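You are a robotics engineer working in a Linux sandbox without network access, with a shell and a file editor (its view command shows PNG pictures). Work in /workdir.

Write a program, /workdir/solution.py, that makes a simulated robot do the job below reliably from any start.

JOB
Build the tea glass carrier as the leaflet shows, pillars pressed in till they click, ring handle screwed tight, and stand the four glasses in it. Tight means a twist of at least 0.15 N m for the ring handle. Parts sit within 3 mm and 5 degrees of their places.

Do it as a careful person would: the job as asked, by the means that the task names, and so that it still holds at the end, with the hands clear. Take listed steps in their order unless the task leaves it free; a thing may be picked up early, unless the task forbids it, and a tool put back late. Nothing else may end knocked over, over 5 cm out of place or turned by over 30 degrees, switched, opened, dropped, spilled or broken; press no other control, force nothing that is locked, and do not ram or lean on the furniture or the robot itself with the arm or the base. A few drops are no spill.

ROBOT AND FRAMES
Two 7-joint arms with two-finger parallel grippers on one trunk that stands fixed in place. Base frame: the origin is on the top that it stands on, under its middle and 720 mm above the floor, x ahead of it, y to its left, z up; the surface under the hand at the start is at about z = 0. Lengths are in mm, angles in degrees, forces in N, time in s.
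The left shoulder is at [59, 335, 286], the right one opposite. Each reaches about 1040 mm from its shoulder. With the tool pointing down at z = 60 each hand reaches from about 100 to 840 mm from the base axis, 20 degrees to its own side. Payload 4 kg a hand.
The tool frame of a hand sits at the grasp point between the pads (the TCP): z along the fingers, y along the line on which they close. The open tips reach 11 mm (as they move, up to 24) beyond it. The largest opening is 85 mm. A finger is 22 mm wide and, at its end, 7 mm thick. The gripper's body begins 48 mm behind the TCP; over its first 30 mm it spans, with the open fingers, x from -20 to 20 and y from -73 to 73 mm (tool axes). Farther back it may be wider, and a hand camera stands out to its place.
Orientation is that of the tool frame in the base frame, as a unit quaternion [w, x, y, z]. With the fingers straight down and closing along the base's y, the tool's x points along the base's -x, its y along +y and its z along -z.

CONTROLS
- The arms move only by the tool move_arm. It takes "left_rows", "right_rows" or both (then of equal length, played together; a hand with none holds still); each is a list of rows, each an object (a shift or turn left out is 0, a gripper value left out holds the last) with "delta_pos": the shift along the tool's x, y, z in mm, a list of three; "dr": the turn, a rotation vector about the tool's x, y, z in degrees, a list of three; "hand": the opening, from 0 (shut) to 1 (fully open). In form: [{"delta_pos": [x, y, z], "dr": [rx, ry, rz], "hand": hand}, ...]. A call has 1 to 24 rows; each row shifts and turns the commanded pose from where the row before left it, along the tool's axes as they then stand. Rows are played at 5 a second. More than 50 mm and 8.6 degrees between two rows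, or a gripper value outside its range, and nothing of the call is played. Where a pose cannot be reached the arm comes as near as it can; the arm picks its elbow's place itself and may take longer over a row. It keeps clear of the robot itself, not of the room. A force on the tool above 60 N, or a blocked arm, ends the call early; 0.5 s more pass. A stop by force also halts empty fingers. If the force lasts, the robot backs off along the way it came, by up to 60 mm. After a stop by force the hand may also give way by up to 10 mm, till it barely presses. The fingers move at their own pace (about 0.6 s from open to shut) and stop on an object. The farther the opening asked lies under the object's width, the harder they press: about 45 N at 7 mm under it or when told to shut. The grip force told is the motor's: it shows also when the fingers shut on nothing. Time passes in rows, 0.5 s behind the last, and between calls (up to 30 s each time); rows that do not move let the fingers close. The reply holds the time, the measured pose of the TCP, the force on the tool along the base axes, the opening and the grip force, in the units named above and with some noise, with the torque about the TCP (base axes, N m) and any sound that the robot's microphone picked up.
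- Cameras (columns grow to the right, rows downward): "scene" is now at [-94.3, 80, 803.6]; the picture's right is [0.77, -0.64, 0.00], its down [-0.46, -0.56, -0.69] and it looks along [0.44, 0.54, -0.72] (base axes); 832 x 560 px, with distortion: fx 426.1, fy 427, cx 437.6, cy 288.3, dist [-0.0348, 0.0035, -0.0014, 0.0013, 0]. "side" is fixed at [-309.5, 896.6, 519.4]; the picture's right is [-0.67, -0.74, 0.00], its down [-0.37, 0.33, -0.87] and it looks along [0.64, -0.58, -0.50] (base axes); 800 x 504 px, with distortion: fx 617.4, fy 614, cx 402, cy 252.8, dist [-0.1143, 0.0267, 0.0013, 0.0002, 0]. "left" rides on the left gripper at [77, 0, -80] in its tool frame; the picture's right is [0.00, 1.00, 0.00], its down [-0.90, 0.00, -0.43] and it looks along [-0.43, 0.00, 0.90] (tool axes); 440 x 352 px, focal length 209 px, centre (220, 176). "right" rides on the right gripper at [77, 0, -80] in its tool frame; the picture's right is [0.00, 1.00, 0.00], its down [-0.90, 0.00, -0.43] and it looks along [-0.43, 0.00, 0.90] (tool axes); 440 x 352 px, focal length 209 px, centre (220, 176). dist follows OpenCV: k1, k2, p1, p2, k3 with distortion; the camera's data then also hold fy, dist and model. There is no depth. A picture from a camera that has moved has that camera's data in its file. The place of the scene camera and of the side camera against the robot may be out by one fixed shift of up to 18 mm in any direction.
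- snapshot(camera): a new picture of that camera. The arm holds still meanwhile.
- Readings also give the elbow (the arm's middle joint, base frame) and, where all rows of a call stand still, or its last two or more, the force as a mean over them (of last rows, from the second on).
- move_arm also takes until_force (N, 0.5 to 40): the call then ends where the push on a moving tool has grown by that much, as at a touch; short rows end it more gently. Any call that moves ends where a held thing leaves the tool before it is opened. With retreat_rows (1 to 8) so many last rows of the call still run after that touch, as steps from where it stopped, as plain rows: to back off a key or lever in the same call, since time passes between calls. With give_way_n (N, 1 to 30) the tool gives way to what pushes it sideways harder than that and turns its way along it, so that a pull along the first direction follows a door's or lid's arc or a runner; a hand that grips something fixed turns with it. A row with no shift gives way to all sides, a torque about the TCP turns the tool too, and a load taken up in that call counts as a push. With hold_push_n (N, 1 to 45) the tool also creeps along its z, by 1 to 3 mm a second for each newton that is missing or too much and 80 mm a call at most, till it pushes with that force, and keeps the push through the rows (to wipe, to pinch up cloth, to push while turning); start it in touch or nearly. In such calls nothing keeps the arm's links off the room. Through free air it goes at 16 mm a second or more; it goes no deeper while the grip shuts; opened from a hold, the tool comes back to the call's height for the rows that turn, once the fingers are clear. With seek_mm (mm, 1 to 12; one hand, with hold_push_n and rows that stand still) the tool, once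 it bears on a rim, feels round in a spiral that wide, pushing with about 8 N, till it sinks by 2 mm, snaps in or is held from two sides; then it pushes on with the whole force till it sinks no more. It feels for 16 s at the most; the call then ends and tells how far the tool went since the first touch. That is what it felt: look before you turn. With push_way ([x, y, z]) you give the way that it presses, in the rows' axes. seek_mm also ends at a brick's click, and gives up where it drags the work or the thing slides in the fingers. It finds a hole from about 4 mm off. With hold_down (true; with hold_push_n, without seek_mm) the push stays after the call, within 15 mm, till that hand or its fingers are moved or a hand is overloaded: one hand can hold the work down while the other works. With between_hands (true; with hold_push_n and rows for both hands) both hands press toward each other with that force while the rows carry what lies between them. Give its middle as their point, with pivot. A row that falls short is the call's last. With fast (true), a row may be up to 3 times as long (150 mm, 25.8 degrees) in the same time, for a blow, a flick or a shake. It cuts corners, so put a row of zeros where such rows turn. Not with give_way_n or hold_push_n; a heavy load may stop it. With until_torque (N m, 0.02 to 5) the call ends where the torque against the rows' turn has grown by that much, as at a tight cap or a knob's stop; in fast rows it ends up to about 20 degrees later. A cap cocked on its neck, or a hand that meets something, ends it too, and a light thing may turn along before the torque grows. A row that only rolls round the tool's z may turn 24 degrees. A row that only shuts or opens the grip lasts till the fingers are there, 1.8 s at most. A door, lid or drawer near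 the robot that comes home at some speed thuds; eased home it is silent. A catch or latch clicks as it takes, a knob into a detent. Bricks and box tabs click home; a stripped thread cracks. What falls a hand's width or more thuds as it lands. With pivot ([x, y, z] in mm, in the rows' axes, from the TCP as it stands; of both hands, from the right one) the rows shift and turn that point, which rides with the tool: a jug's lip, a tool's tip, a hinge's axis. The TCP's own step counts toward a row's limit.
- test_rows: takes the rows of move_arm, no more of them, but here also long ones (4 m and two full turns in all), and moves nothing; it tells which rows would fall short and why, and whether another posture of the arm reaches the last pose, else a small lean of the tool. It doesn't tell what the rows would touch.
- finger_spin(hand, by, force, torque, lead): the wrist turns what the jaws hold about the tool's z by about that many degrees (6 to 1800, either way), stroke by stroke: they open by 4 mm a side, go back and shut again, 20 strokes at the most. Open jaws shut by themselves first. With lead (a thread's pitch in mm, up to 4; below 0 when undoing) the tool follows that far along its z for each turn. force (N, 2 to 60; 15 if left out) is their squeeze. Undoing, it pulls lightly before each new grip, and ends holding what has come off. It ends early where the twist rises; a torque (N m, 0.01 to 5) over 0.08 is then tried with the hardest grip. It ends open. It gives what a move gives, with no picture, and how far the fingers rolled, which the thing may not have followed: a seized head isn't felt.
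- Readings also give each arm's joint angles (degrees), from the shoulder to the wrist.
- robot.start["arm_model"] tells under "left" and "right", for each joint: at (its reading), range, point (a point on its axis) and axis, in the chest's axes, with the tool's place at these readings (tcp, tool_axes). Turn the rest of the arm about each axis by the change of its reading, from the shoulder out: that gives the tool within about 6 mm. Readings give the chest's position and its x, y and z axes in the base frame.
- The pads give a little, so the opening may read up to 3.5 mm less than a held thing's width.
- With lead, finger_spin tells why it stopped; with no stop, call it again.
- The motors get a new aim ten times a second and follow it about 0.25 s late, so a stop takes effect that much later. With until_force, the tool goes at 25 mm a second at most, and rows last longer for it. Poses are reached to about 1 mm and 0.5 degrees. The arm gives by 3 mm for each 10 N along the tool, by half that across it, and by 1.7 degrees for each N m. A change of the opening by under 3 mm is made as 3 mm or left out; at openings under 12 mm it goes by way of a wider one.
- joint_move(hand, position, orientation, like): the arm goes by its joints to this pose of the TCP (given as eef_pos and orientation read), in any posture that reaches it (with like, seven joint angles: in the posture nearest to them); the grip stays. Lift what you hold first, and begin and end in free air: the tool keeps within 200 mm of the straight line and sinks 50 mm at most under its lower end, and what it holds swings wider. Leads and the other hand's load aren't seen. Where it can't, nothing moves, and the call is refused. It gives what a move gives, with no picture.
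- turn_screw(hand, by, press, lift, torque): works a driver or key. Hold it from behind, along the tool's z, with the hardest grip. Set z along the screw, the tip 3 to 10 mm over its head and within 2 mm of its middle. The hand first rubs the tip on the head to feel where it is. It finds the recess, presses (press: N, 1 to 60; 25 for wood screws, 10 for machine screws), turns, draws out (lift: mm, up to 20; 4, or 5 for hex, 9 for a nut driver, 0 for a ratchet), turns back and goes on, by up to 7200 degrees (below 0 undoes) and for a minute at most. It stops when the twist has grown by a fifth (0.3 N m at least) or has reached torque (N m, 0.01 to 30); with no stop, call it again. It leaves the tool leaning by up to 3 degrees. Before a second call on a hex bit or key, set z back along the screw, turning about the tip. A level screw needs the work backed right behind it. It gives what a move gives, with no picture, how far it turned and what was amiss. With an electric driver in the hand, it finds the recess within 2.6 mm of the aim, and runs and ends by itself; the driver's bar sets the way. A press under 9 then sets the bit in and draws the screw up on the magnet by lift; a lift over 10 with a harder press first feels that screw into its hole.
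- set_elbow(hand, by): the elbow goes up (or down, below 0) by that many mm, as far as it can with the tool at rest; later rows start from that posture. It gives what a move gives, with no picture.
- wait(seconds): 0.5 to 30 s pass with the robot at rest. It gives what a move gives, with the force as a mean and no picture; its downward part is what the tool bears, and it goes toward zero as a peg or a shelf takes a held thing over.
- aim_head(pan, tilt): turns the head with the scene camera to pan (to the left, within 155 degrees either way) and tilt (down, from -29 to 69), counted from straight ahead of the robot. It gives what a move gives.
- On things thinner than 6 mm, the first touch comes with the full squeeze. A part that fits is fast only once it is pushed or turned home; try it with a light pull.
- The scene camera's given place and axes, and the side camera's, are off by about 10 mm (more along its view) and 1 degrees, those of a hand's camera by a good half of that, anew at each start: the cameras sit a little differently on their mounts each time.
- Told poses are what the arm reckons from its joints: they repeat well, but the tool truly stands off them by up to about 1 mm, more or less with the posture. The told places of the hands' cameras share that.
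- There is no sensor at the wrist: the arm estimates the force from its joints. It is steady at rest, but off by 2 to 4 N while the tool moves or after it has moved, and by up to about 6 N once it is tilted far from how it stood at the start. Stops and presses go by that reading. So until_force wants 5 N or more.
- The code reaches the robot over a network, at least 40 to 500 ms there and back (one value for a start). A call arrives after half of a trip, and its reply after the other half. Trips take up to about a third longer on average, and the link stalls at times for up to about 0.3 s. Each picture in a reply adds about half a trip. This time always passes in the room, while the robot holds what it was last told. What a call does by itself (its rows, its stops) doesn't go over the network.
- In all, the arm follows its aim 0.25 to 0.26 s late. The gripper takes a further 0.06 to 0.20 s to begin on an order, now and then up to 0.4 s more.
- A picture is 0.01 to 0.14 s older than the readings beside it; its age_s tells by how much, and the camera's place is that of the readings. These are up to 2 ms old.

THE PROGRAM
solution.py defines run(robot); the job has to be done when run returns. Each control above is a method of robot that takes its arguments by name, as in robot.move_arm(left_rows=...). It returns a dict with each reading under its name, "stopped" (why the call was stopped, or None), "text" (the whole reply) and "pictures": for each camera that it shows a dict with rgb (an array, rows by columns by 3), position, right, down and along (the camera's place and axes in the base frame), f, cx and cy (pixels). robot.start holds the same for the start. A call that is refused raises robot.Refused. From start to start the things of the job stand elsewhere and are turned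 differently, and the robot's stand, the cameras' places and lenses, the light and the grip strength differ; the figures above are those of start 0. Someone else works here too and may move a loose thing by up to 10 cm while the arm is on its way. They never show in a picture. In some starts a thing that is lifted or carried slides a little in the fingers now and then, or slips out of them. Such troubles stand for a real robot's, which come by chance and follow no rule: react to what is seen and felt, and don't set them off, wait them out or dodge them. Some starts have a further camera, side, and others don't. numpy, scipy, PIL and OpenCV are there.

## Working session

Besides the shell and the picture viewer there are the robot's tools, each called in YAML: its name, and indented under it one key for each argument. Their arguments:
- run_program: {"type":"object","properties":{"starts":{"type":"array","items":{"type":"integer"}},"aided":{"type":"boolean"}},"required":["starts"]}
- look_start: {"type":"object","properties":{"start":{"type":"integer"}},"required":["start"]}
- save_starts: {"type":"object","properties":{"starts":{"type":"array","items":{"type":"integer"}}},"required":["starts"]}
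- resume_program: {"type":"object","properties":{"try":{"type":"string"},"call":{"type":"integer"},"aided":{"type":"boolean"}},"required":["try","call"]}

Start 0 reads:
t: 0.0
left_eef_pos: [349.8, 520.0, 344.3]
left_orientation: [0.0, 0.001, 1.0, 0.0]
left_wrist_force: [0.0, 0.0, 0.0]
left_moment: [0.0, 0.0, 0.0]
left_gripper_width: 85.1
left_grip_force: 0.2
left_joint angles: [-12.2, 4.7, 23.5, 95.1, -1.9, 80.7, -144.0]
left_elbow: [95.0, 343.2, 704.9]
right_eef_pos: [374.1, 39.3, 324.3]
right_orientation: [0.0, 0.0, 1.0, 0.0]
right_wrist_force: [0.0, 0.0, 0.0]
right_moment: [0.0, 0.0, 0.0]
right_gripper_width: 85.1
right_grip_force: 0.0
right_joint angles: [51.7, 24.1, 3.6, 72.5, -1.5, 83.4, 131.8]
right_elbow: [170.9, -197.9, 670.1]
chest position: [0.0, 0.1, 285.9]
chest axes: [[1.0, -0.0002, 0.0], [0.0002, 1.0, 0.0], [0.0, 0.0, 1.0]]
head pan, tilt: [50.6, 46.0]
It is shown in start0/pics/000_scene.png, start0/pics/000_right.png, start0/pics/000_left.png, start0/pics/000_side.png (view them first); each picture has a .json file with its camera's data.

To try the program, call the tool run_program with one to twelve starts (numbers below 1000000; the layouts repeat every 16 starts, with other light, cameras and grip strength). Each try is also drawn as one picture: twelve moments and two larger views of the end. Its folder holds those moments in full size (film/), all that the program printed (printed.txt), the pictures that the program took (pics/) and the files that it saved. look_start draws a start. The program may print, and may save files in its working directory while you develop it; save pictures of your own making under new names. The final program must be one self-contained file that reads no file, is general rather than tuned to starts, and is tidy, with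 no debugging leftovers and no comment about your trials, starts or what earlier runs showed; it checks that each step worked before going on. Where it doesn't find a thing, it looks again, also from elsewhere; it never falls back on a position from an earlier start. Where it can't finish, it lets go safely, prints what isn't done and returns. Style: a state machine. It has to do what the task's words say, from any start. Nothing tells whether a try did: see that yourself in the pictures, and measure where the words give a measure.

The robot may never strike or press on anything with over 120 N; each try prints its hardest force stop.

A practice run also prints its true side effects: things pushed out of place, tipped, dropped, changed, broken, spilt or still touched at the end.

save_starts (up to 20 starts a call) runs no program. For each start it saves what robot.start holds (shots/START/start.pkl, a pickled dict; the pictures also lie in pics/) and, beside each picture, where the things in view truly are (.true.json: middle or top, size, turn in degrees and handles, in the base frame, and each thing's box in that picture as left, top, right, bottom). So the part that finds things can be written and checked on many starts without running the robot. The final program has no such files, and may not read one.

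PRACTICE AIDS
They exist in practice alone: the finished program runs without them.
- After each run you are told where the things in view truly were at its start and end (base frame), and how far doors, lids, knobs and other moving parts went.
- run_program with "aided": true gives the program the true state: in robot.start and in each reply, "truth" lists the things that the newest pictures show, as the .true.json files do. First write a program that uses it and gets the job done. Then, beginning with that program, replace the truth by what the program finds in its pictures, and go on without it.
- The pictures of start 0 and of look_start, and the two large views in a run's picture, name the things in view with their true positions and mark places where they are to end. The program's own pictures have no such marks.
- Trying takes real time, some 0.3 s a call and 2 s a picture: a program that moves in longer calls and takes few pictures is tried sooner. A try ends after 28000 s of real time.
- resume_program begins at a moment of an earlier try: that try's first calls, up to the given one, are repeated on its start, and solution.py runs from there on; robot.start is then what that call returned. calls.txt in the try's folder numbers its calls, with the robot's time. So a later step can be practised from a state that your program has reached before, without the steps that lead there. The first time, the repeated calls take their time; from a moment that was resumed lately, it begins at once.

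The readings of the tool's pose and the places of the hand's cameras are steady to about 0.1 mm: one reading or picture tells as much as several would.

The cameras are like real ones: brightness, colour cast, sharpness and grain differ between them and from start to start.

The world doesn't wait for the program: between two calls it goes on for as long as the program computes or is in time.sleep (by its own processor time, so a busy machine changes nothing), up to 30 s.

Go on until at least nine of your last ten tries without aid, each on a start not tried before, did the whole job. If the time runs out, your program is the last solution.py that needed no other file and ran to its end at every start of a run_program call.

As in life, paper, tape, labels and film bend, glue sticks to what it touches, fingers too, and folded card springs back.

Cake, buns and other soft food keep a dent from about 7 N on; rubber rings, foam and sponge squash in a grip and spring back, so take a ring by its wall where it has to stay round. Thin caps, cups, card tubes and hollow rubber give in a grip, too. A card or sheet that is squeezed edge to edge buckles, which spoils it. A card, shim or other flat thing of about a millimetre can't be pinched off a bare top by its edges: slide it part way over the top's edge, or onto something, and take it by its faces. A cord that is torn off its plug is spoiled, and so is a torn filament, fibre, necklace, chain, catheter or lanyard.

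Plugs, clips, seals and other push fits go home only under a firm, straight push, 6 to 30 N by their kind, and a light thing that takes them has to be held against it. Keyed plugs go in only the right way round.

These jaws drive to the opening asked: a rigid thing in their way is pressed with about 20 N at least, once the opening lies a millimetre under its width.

```bash
cd /workdir; ls -laR . | head -60; cat start0/pics/*.json | head -200; nproc; python3 --version
```

```text
.:
total 16
drwxr-xr-x  4 agent agent 4096 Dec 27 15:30 .
drwxr-xr-x 22 root  root  4096 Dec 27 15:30 ..
drwxr-xr-x  2 agent agent 4096 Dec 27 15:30 pics
drwxr-xr-x  3 agent agent 4096 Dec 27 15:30 start0

./pics:
total 8
drwxr-xr-x 2 agent agent 4096 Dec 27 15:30 .
drwxr-xr-x 4 agent agent 4096 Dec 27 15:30 ..

./start0:
total 12
drwxr-xr-x 3 agent agent 4096 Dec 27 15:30 .
drwxr-xr-x 4 agent agent 4096 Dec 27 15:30 ..
drwxr-xr-x 2 agent agent 4096 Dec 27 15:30 pics

./start0/pics:
total 1692
drwxr-xr-x 2 agent agent   4096 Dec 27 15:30 .
drwxr-xr-x 3 agent agent   4096 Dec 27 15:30 ..
-rw-r--r-- 1 agent agent    194 Jan  1  1970 000_left.json
-rw-r--r-- 1 agent agent 247217 Jan  1  1970 000_left.png
-rw-r--r-- 1 agent agent    190 Jan  1  1970 000_right.json
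-rw-r--r-- 1 agent agent 227934 Jan  1  1970 000_right.png
-rw-r--r-- 1 agent agent    271 Jan  1  1970 000_scene.json
-rw-r--r-- 1 agent agent 589671 Jan  1  1970 000_scene.png
-rw-r--r-- 1 agent agent    273 Jan  1  1970 000_side.json
-rw-r--r-- 1 agent agent 636440 Jan  1  1970 000_side.png
{"position": [272.3, 520.2, 424.6], "right": [0.0008, 1.0, -0.0003], "down": [0.9025, -0.0006, 0.4308], "along": [0.4308, -0.0005, -0.9025], "f": 209.3, "cx": 220.0, "cy": 176.0, "age_s": 0.045}{"position": [297.9, 39.5, 404.0], "right": [-0.001, 1.0, 0.0005], "down": [0.9023, 0.0007, 0.4312], "along": [0.4312, 0.0008, -0.9023], "f": 209.3, "cx": 220.0, "cy": 176.0, "age_s": 0.054}{"position": [-94.3, 80.0, 803.6], "right": [0.7725, -0.635, 0.0], "down": [-0.4569, -0.5559, -0.6945], "along": [0.441, 0.5365, -0.7195], "f": 426.1, "cx": 437.6, "cy": 288.3, "fy": 427.0, "dist": [-0.0348, 0.0035, -0.0014, 0.0013, 0], "model": "radial", "age_s": 0.044}{"position": [-309.5, 896.6, 519.4], "right": [-0.6705, -0.742, 0.0], "down": [-0.3683, 0.3328, -0.8681], "along": [0.6441, -0.582, -0.4964], "f": 617.4, "cx": 402.0, "cy": 252.8, "fy": 614.0, "dist": [-0.1143, 0.0267, 0.0013, 0.0002, 0], "model": "radial", "age_s": 0.083}2
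Python 3.13.15
```

View /workdir/start0/pics/000_scene.png

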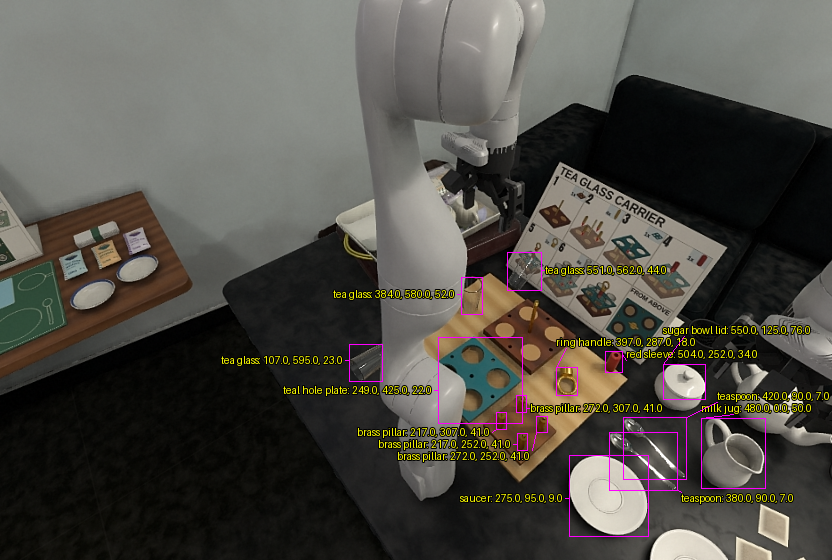

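View /workdir/start0/pics/000_right.png

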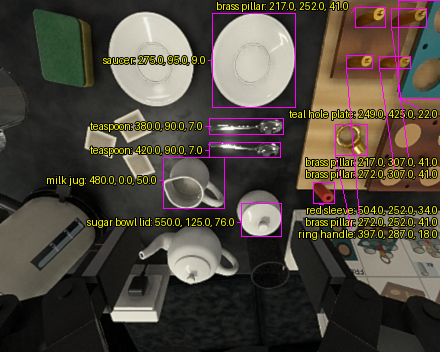

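View /workdir/start0/pics/000_left.png

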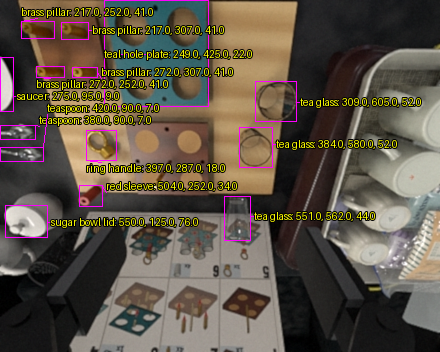

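View /workdir/start0/pics/000_side.png

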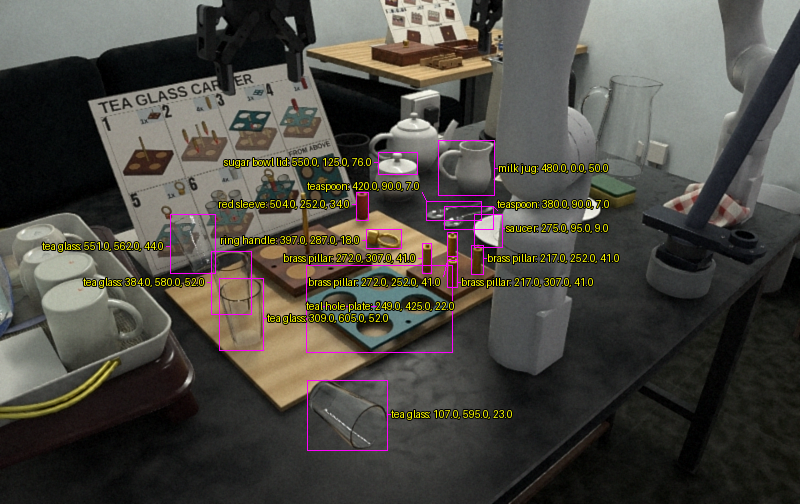

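save_starts:
  starts: [0,1,2,3,4,5,6,7,8,9,10,11,12,13,14,15]

```text
shots/0: start.pkl, pics/000_scene.true.json, pics/000_right.true.json, pics/000_left.true.json, pics/000_side.true.json
shots/1: start.pkl, pics/000_scene.true.json, pics/000_right.true.json, pics/000_left.true.json, pics/000_side.true.json
shots/2: start.pkl, pics/000_scene.true.json, pics/000_right.true.json, pics/000_left.true.json, pics/000_side.true.json
shots/3: start.pkl, pics/000_scene.true.json, pics/000_right.true.json, pics/000_left.true.json, pics/000_side.true.json
shots/4: start.pkl, pics/000_scene.true.json, pics/000_right.true.json, pics/000_left.true.json, pics/000_side.true.json
shots/5: start.pkl, pics/000_scene.true.json, pics/000_right.true.json, pics/000_left.true.json, pics/000_side.true.json
shots/6: start.pkl, pics/000_scene.true.json, pics/000_right.true.json, pics/000_left.true.json, pics/000_side.true.json
shots/7: start.pkl, pics/000_scene.true.json, pics/000_right.true.json, pics/000_left.true.json, pics/000_side.true.json
shots/8: start.pkl, pics/000_scene.true.json, pics/000_right.true.json, pics/000_left.true.json, pics/000_side.true.json
shots/9: start.pkl, pics/000_scene.true.json, pics/000_right.true.json, pics/000_left.true.json, pics/000_side.true.json
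shots/10: start.pkl, pics/000_scene.true.json, pics/000_right.true.json, pics/000_left.true.json, pics/000_side.true.json
shots/11: start.pkl, pics/000_scene.true.json, pics/000_right.true.json, pics/000_left.true.json, pics/000_side.true.json
shots/12: start.pkl, pics/000_scene.true.json, pics/000_right.true.json, pics/000_left.true.json, pics/000_side.true.json
shots/13: start.pkl, pics/000_scene.true.json, pics/000_right.true.json, pics/000_left.true.json, pics/000_side.true.json
shots/14: start.pkl, pics/000_scene.true.json, pics/000_right.true.json, pics/000_left.true.json, pics/000_side.true.json
shots/15: start.pkl, pics/000_scene.true.json, pics/000_right.true.json, pics/000_left.true.json, pics/000_side.true.json
```

```bash
cd /workdir; ls -R shots/0; cat shots/0/pics/000_scene.true.json; echo; cat shots/0/pics/000_left.true.json; python3 -c "
import pickle
d=pickle.load(open('shots/0/start.pkl','rb'))
for k,v in d.items():
    if k=='pictures':
        for c,p in v.items(): print(c,{a:(b if a!='rgb' else b.shape) for a,b in p.items()})
    else: print(k,v)
"
```

```text
shots/0:
pics
start.pkl

shots/0/pics:
000_left.json
000_left.png
000_left.true.json
000_right.json
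000_right.png
000_right.true.json
000_scene.json
000_scene.png
000_scene.true.json
000_side.json
000_side.png
000_side.true.json
{"time_s": 0.0, "things": [{"name": "teal hole plate", "centre": [249.0, 425.0, 22.0], "size": [150.0, 150.0, 6.0], "yaw": -90.0, "tilt": 0, "foot_top_z": [19.0, 25.0], "box": [438, 337, 522, 423]}, {"name": "red sleeve", "centre": [504.0, 252.0, 34.0], "size": [22.0, 21.0, 50.0], "yaw": 98.0, "tilt": 0, "foot_top_z": [9.0, 59.0], "box": [605, 351, 622, 372]}, {"name": "tea glass", "centre": [107.0, 595.0, 23.0], "size": [54.0, 54.0, 85.0], "yaw": 92.0, "tilt": 85, "foot_top_z": [-13.0, 60.0], "box": [349, 344, 382, 381]}, {"name": "tea glass", "centre": [309.0, 605.0, 52.0], "size": [54.0, 54.0, 85.0], "yaw": 90.0, "tilt": 0, "foot_top_z": [9.0, 94.0]}, {"name": "tea glass", "centre": [384.0, 580.0, 52.0], "size": [54.0, 54.0, 85.0], "yaw": -90.0, "tilt": 0, "foot_top_z": [9.0, 94.0], "box": [461, 277, 482, 314]}, {"name": "tea glass", "centre": [551.0, 562.0, 44.0], "size": [54.0, 54.0, 85.0], "yaw": -165.0, "tilt": 42, "foot_top_z": [-9.0, 97.0], "box": [507, 252, 541, 290]}, {"name": "brass pillar", "centre": [217.0, 307.0, 41.0], "size": [14.0, 14.0, 57.0], "yaw": -90.0, "tilt": 0, "foot_top_z": [12.0, 69.0], "box": [496, 412, 506, 429]}, {"name": "brass pillar", "centre": [217.0, 252.0, 41.0], "size": [14.0, 14.0, 57.0], "yaw": -90.0, "tilt": 0, "foot_top_z": [12.0, 69.0], "box": [517, 433, 527, 450]}, {"name": "brass pillar", "centre": [272.0, 307.0, 41.0], "size": [14.0, 14.0, 57.0], "yaw": -90.0, "tilt": 0, "foot_top_z": [12.0, 69.0], "box": [516, 395, 526, 412]}, {"name": "brass pillar", "centre": [272.0, 252.0, 41.0], "size": [14.0, 14.0, 57.0], "yaw": -90.0, "tilt": 0, "foot_top_z": [12.0, 69.0], "box": [536, 416, 547, 432]}, {"name":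 "ring handle", "centre": [397.0, 287.0, 18.0], "size": [46.0, 26.0, 60.0], "yaw": -47.0, "tilt": 103, "foot_top_z": [-1.0, 38.0], "box": [556, 367, 577, 395]}, {"name": "milk jug", "centre": [480.0, 0.0, 50.0], "size": [115.0, 75.0, 100.0], "yaw": 60.0, "tilt": 0, "foot_top_z": [0.0, 100.0], "handles": [[507.0, 46.0, 64.0]], "box": [701, 418, 765, 488]}, {"name": "sugar bowl lid", "centre": [550.0, 125.0, 76.0], "size": [78.0, 78.0, 36.0], "yaw": -90.0, "tilt": 0, "foot_top_z": [58.0, 94.0], "handles": [[550.0, 125.0, 90.0]], "box": [663, 364, 705, 399]}, {"name": "teaspoon", "centre": [380.0, 90.0, 7.0], "size": [140.0, 29.0, 14.0], "yaw": 93.0, "tilt": 0, "foot_top_z": [0.0, 14.0], "handles": [[381.0, 71.0, 7.0]], "box": [609, 432, 677, 490]}, {"name": "teaspoon", "centre": [420.0, 90.0, 7.0], "size": [140.0, 29.0, 14.0], "yaw": 86.0, "tilt": 0, "foot_top_z": [0.0, 14.0], "handles": [[419.0, 71.0, 7.0]], "box": [623, 417, 686, 479]}, {"name": "saucer", "centre": [275.0, 95.0, 9.0], "size": [135.0, 133.0, 18.0], "yaw": -90.0, "tilt": 0, "foot_top_z": [0.0, 18.0], "box": [569, 455, 648, 536]}]}
{"time_s": 0.0, "things": [{"name": "teal hole plate", "centre": [249.0, 425.0, 22.0], "size": [150.0, 150.0, 6.0], "yaw": -90.0, "tilt": 0, "foot_top_z": [19.0, 25.0], "box": [104, 0, 208, 106]}, {"name": "red sleeve", "centre": [504.0, 252.0, 34.0], "size": [22.0, 21.0, 50.0], "yaw": 98.0, "tilt": 0, "foot_top_z": [9.0, 59.0], "box": [79, 185, 102, 206]}, {"name": "tea glass", "centre": [107.0, 595.0, 23.0], "size": [54.0, 54.0, 85.0], "yaw": 92.0, "tilt": 85, "foot_top_z": [-13.0, 60.0]}, {"name": "tea glass", "centre": [309.0, 605.0, 52.0], "size": [54.0, 54.0, 85.0], "yaw": 90.0, "tilt": 0, "foot_top_z": [9.0, 94.0], "box": [255, 81, 296, 121]}, {"name": "tea glass", "centre":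 [384.0, 580.0, 52.0], "size": [54.0, 54.0, 85.0], "yaw": -90.0, "tilt": 0, "foot_top_z": [9.0, 94.0], "box": [239, 127, 272, 167]}, {"name": "tea glass", "centre": [551.0, 562.0, 44.0], "size": [54.0, 54.0, 85.0], "yaw": -165.0, "tilt": 42, "foot_top_z": [-9.0, 97.0], "box": [224, 196, 250, 240]}, {"name": "brass pillar", "centre": [217.0, 307.0, 41.0], "size": [14.0, 14.0, 57.0], "yaw": -90.0, "tilt": 0, "foot_top_z": [12.0, 69.0], "box": [61, 22, 88, 39]}, {"name": "brass pillar", "centre": [217.0, 252.0, 41.0], "size": [14.0, 14.0, 57.0], "yaw": -90.0, "tilt": 0, "foot_top_z": [12.0, 69.0], "box": [21, 21, 54, 38]}, {"name": "brass pillar", "centre": [272.0, 307.0, 41.0], "size": [14.0, 14.0, 57.0], "yaw": -90.0, "tilt": 0, "foot_top_z": [12.0, 69.0], "box": [72, 67, 97, 77]}, {"name": "brass pillar", "centre": [272.0, 252.0, 41.0], "size": [14.0, 14.0, 57.0], "yaw": -90.0, "tilt": 0, "foot_top_z": [12.0, 69.0], "box": [36, 66, 64, 77]}, {"name": "ring handle", "centre": [397.0, 287.0, 18.0], "size": [46.0, 26.0, 60.0], "yaw": -47.0, "tilt": 103, "foot_top_z": [-1.0, 38.0], "box": [86, 130, 116, 160]}, {"name": "milk jug", "centre": [480.0, 0.0, 50.0], "size": [115.0, 75.0, 100.0], "yaw": 60.0, "tilt": 0, "foot_top_z": [0.0, 100.0], "handles": [[507.0, 46.0, 64.0]]}, {"name": "sugar bowl lid", "centre": [550.0, 125.0, 76.0], "size": [78.0, 78.0, 36.0], "yaw": -90.0, "tilt": 0, "foot_top_z": [58.0, 94.0], "handles": [[550.0, 125.0, 90.0]], "box": [5, 205, 47, 237]}, {"name": "teaspoon", "centre": [380.0, 90.0, 7.0], "size": [140.0, 29.0, 14.0], "yaw": 93.0, "tilt": 0, "foot_top_z": [0.0, 14.0], "handles": [[381.0, 71.0, 7.0]], "box": [0, 125, 35, 139]}, {"name": "teaspoon", "centre": [420.0, 90.0, 7.0], "size": [140.0, 29.0, 14.0], "yaw": 86.0, "tilt": 0, "foot_top_z":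 [0.0, 14.0], "handles": [[419.0, 71.0, 7.0]], "box": [0, 147, 43, 161]}, {"name": "saucer", "centre": [275.0, 95.0, 9.0], "size": [135.0, 133.0, 18.0], "yaw": -90.0, "tilt": 0, "foot_top_z": [0.0, 18.0], "box": [0, 57, 13, 111]}]}stopped None
text t: 0.0
left_eef_pos: [349.8, 520.0, 344.3]
left_orientation: [0.0, 0.001, 1.0, 0.0]
left_wrist_force: [0.0, 0.0, 0.0]
left_moment: [0.0, 0.0, 0.0]
left_gripper_width: 85.1
left_grip_force: 0.2
left_joint angles: [-12.2, 4.7, 23.5, 95.1, -1.9, 80.7, -144.0]
left_elbow: [95.0, 343.2, 704.9]
right_eef_pos: [374.1, 39.3, 324.3]
right_orientation: [0.0, 0.0, 1.0, 0.0]
right_wrist_force: [0.0, 0.0, 0.0]
right_moment: [0.0, 0.0, 0.0]
right_gripper_width: 85.1
right_grip_force: 0.0
right_joint angles: [51.7, 24.1, 3.6, 72.5, -1.5, 83.4, 131.8]
right_elbow: [170.9, -197.9, 670.1]
chest position: [0.0, 0.1, 285.9]
chest axes: [[1.0, -0.0002, 0.0], [0.0002, 1.0, 0.0], [0.0, 0.0, 1.0]]
head pan, tilt: [50.6, 46.0]
t 0.0
left_eef_pos [349.8, 520.0, 344.3]
left_orientation [0.0, 0.001, 1.0, 0.0]
left_wrist_force [0.0, 0.0, 0.0]
left_moment [0.0, 0.0, 0.0]
left_gripper_width 85.1
left_grip_force 0.2
left_joint angles [-12.2, 4.7, 23.5, 95.1, -1.9, 80.7, -144.0]
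left_elbow [95.0, 343.2, 704.9]
right_eef_pos [374.1, 39.3, 324.3]
right_orientation [0.0, 0.0, 1.0, 0.0]
right_wrist_force [0.0, 0.0, 0.0]
right_moment [0.0, 0.0, 0.0]
right_gripper_width 85.1
right_grip_force 0.0
right_joint angles [51.7, 24.1, 3.6, 72.5, -1.5, 83.4, 131.8]
right_elbow [170.9, -197.9, 670.1]
chest position [0.0, 0.1, 285.9]
chest axes [[1.0, -0.0002, 0.0], [0.0002, 1.0, 0.0], [0.0, 0.0, 1.0]]
head pan, tilt [50.6, 46.0]
scene {'position': array([-94.3,  80. , 803.6]), 'right': array([ 0.7725, -0.635 ,  0.    ]), 'down': array([-0.4569, -0.5559, -0.6945]), 'along': array([ 0.441 ,  0.5365, -0.7195]), 'f': 426.1, 'cx': 437.6, 'cy': 288.3, 'fy': 427.0, 'dist': array([-0.0348,  0.0035, -0.0014,  0.0013,  0.    ]), 'model': 'radial', 'age_s': 0.044, 'rgb': (560, 832, 3)}
right {'position': array([297.9,  39.5, 404. ]), 'right': array([-1.e-03,  1.e+00,  5.e-04]), 'down': array([9.023e-01, 7.000e-04, 4.312e-01]), 'along': array([ 4.312e-01,  8.000e-04, -9.023e-01]), 'f': 209.3, 'cx': 220.0, 'cy': 176.0, 'age_s': 0.054, 'rgb': (352, 440, 3)}
left {'position': array([272.3, 520.2, 424.6]), 'right': array([ 8.e-04,  1.e+00, -3.e-04]), 'down': array([ 9.025e-01, -6.000e-04,  4.308e-01]), 'along': array([ 4.308e-01, -5.000e-04, -9.025e-01]), 'f': 209.3, 'cx': 220.0, 'cy': 176.0, 'age_s': 0.045, 'rgb': (352, 440, 3)}
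side {'position': array([-309.5,  896.6,  519.4]), 'right': array([-0.6705, -0.742 ,  0.    ]), 'down': array([-0.3683,  0.3328, -0.8681]), 'along': array([ 0.6441, -0.582 , -0.4964]), 'f': 617.4, 'cx': 402.0, 'cy': 252.8, 'fy': 614.0, 'dist': array([-0.1143,  0.0267,  0.0013,  0.0002,  0.    ]), 'model': 'radial', 'age_s': 0.083, 'rgb': (504, 800, 3)}
arm_model {'left': {'at': [-12.17, 4.66, 23.54, 95.07, -1.87, 80.68, -143.99], 'range': [[-175.0, 175.0], [-126.0, 126.0], [-175.0, 175.0], [2.0, 145.0], [-175.0, 175.0], [-117.0, 117.0], [-175.0, 175.0]], 'point': [[60.0, 330.0, -128.3], [58.9, 335.3, 0.0], [74.2, 345.1, 209.7], [94.7, 343.5, 419.2], [264.9, 459.1, 385.1], [349.6, 520.3, 367.9], [349.6, 520.1, 200.5]], 'axis': [[0.0, 0.0, -1.0], [-0.2107, 0.9775, 0.0], [0.0794, 0.0171, 0.9967], [-0.5823, 0.8123, 0.0325], [0.7989, 0.5792, -0.1624], [-0.5869, 0.8096, 0.0002], [-0.0005, -0.0001, -1.0]], 'slides': [False, False, False, False, False, False, False], 'tcp': [349.6, 520.1, 58.4], 'tool_axes': [[-1.0, 0.0012, 0.0005], [0.0012, 1.0, -0.0001], [-0.0005, -0.0001, -1.0]]}, 'right': {'at': [51.7, 24.09, 3.64, 72.49, -1.49, 83.44, 131.82], 'range': [[-175.0, 175.0], [-126.0, 126.0], [-175.0, 175.0], [2.0, 145.0], [-175.0, 175.0], [-117.0, 117.0], [-175.0, 175.0]], 'point': [[60.0, -330.0, -128.3], [64.2, -333.3, 0.0], [122.4, -269.9, 192.1], [170.9, -198.3, 384.0], [304.1, -39.6, 360.1], [374.1, 39.0, 348.1], [374.0, 39.1, 180.6]], 'axis': [[0.0, 0.0, 1.0], [-0.7848, 0.6197, 0.0], [-0.253, -0.3203, -0.9129], [-0.7474, 0.6639, -0.0259], [-0.662, -0.7408, 0.1137], [-0.7456, 0.6664, 0.0], [-0.0003, -0.0004, 1.0]], 'slides': [False, False, False, False, False, False, False], 'tcp': [374.1, 39.2, 38.6], 'tool_axes': [[-1.0, -0.0007, -0.0003], [-0.0007, 1.0, 0.0004], [0.0003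, 0.0004, -1.0]]}}
```

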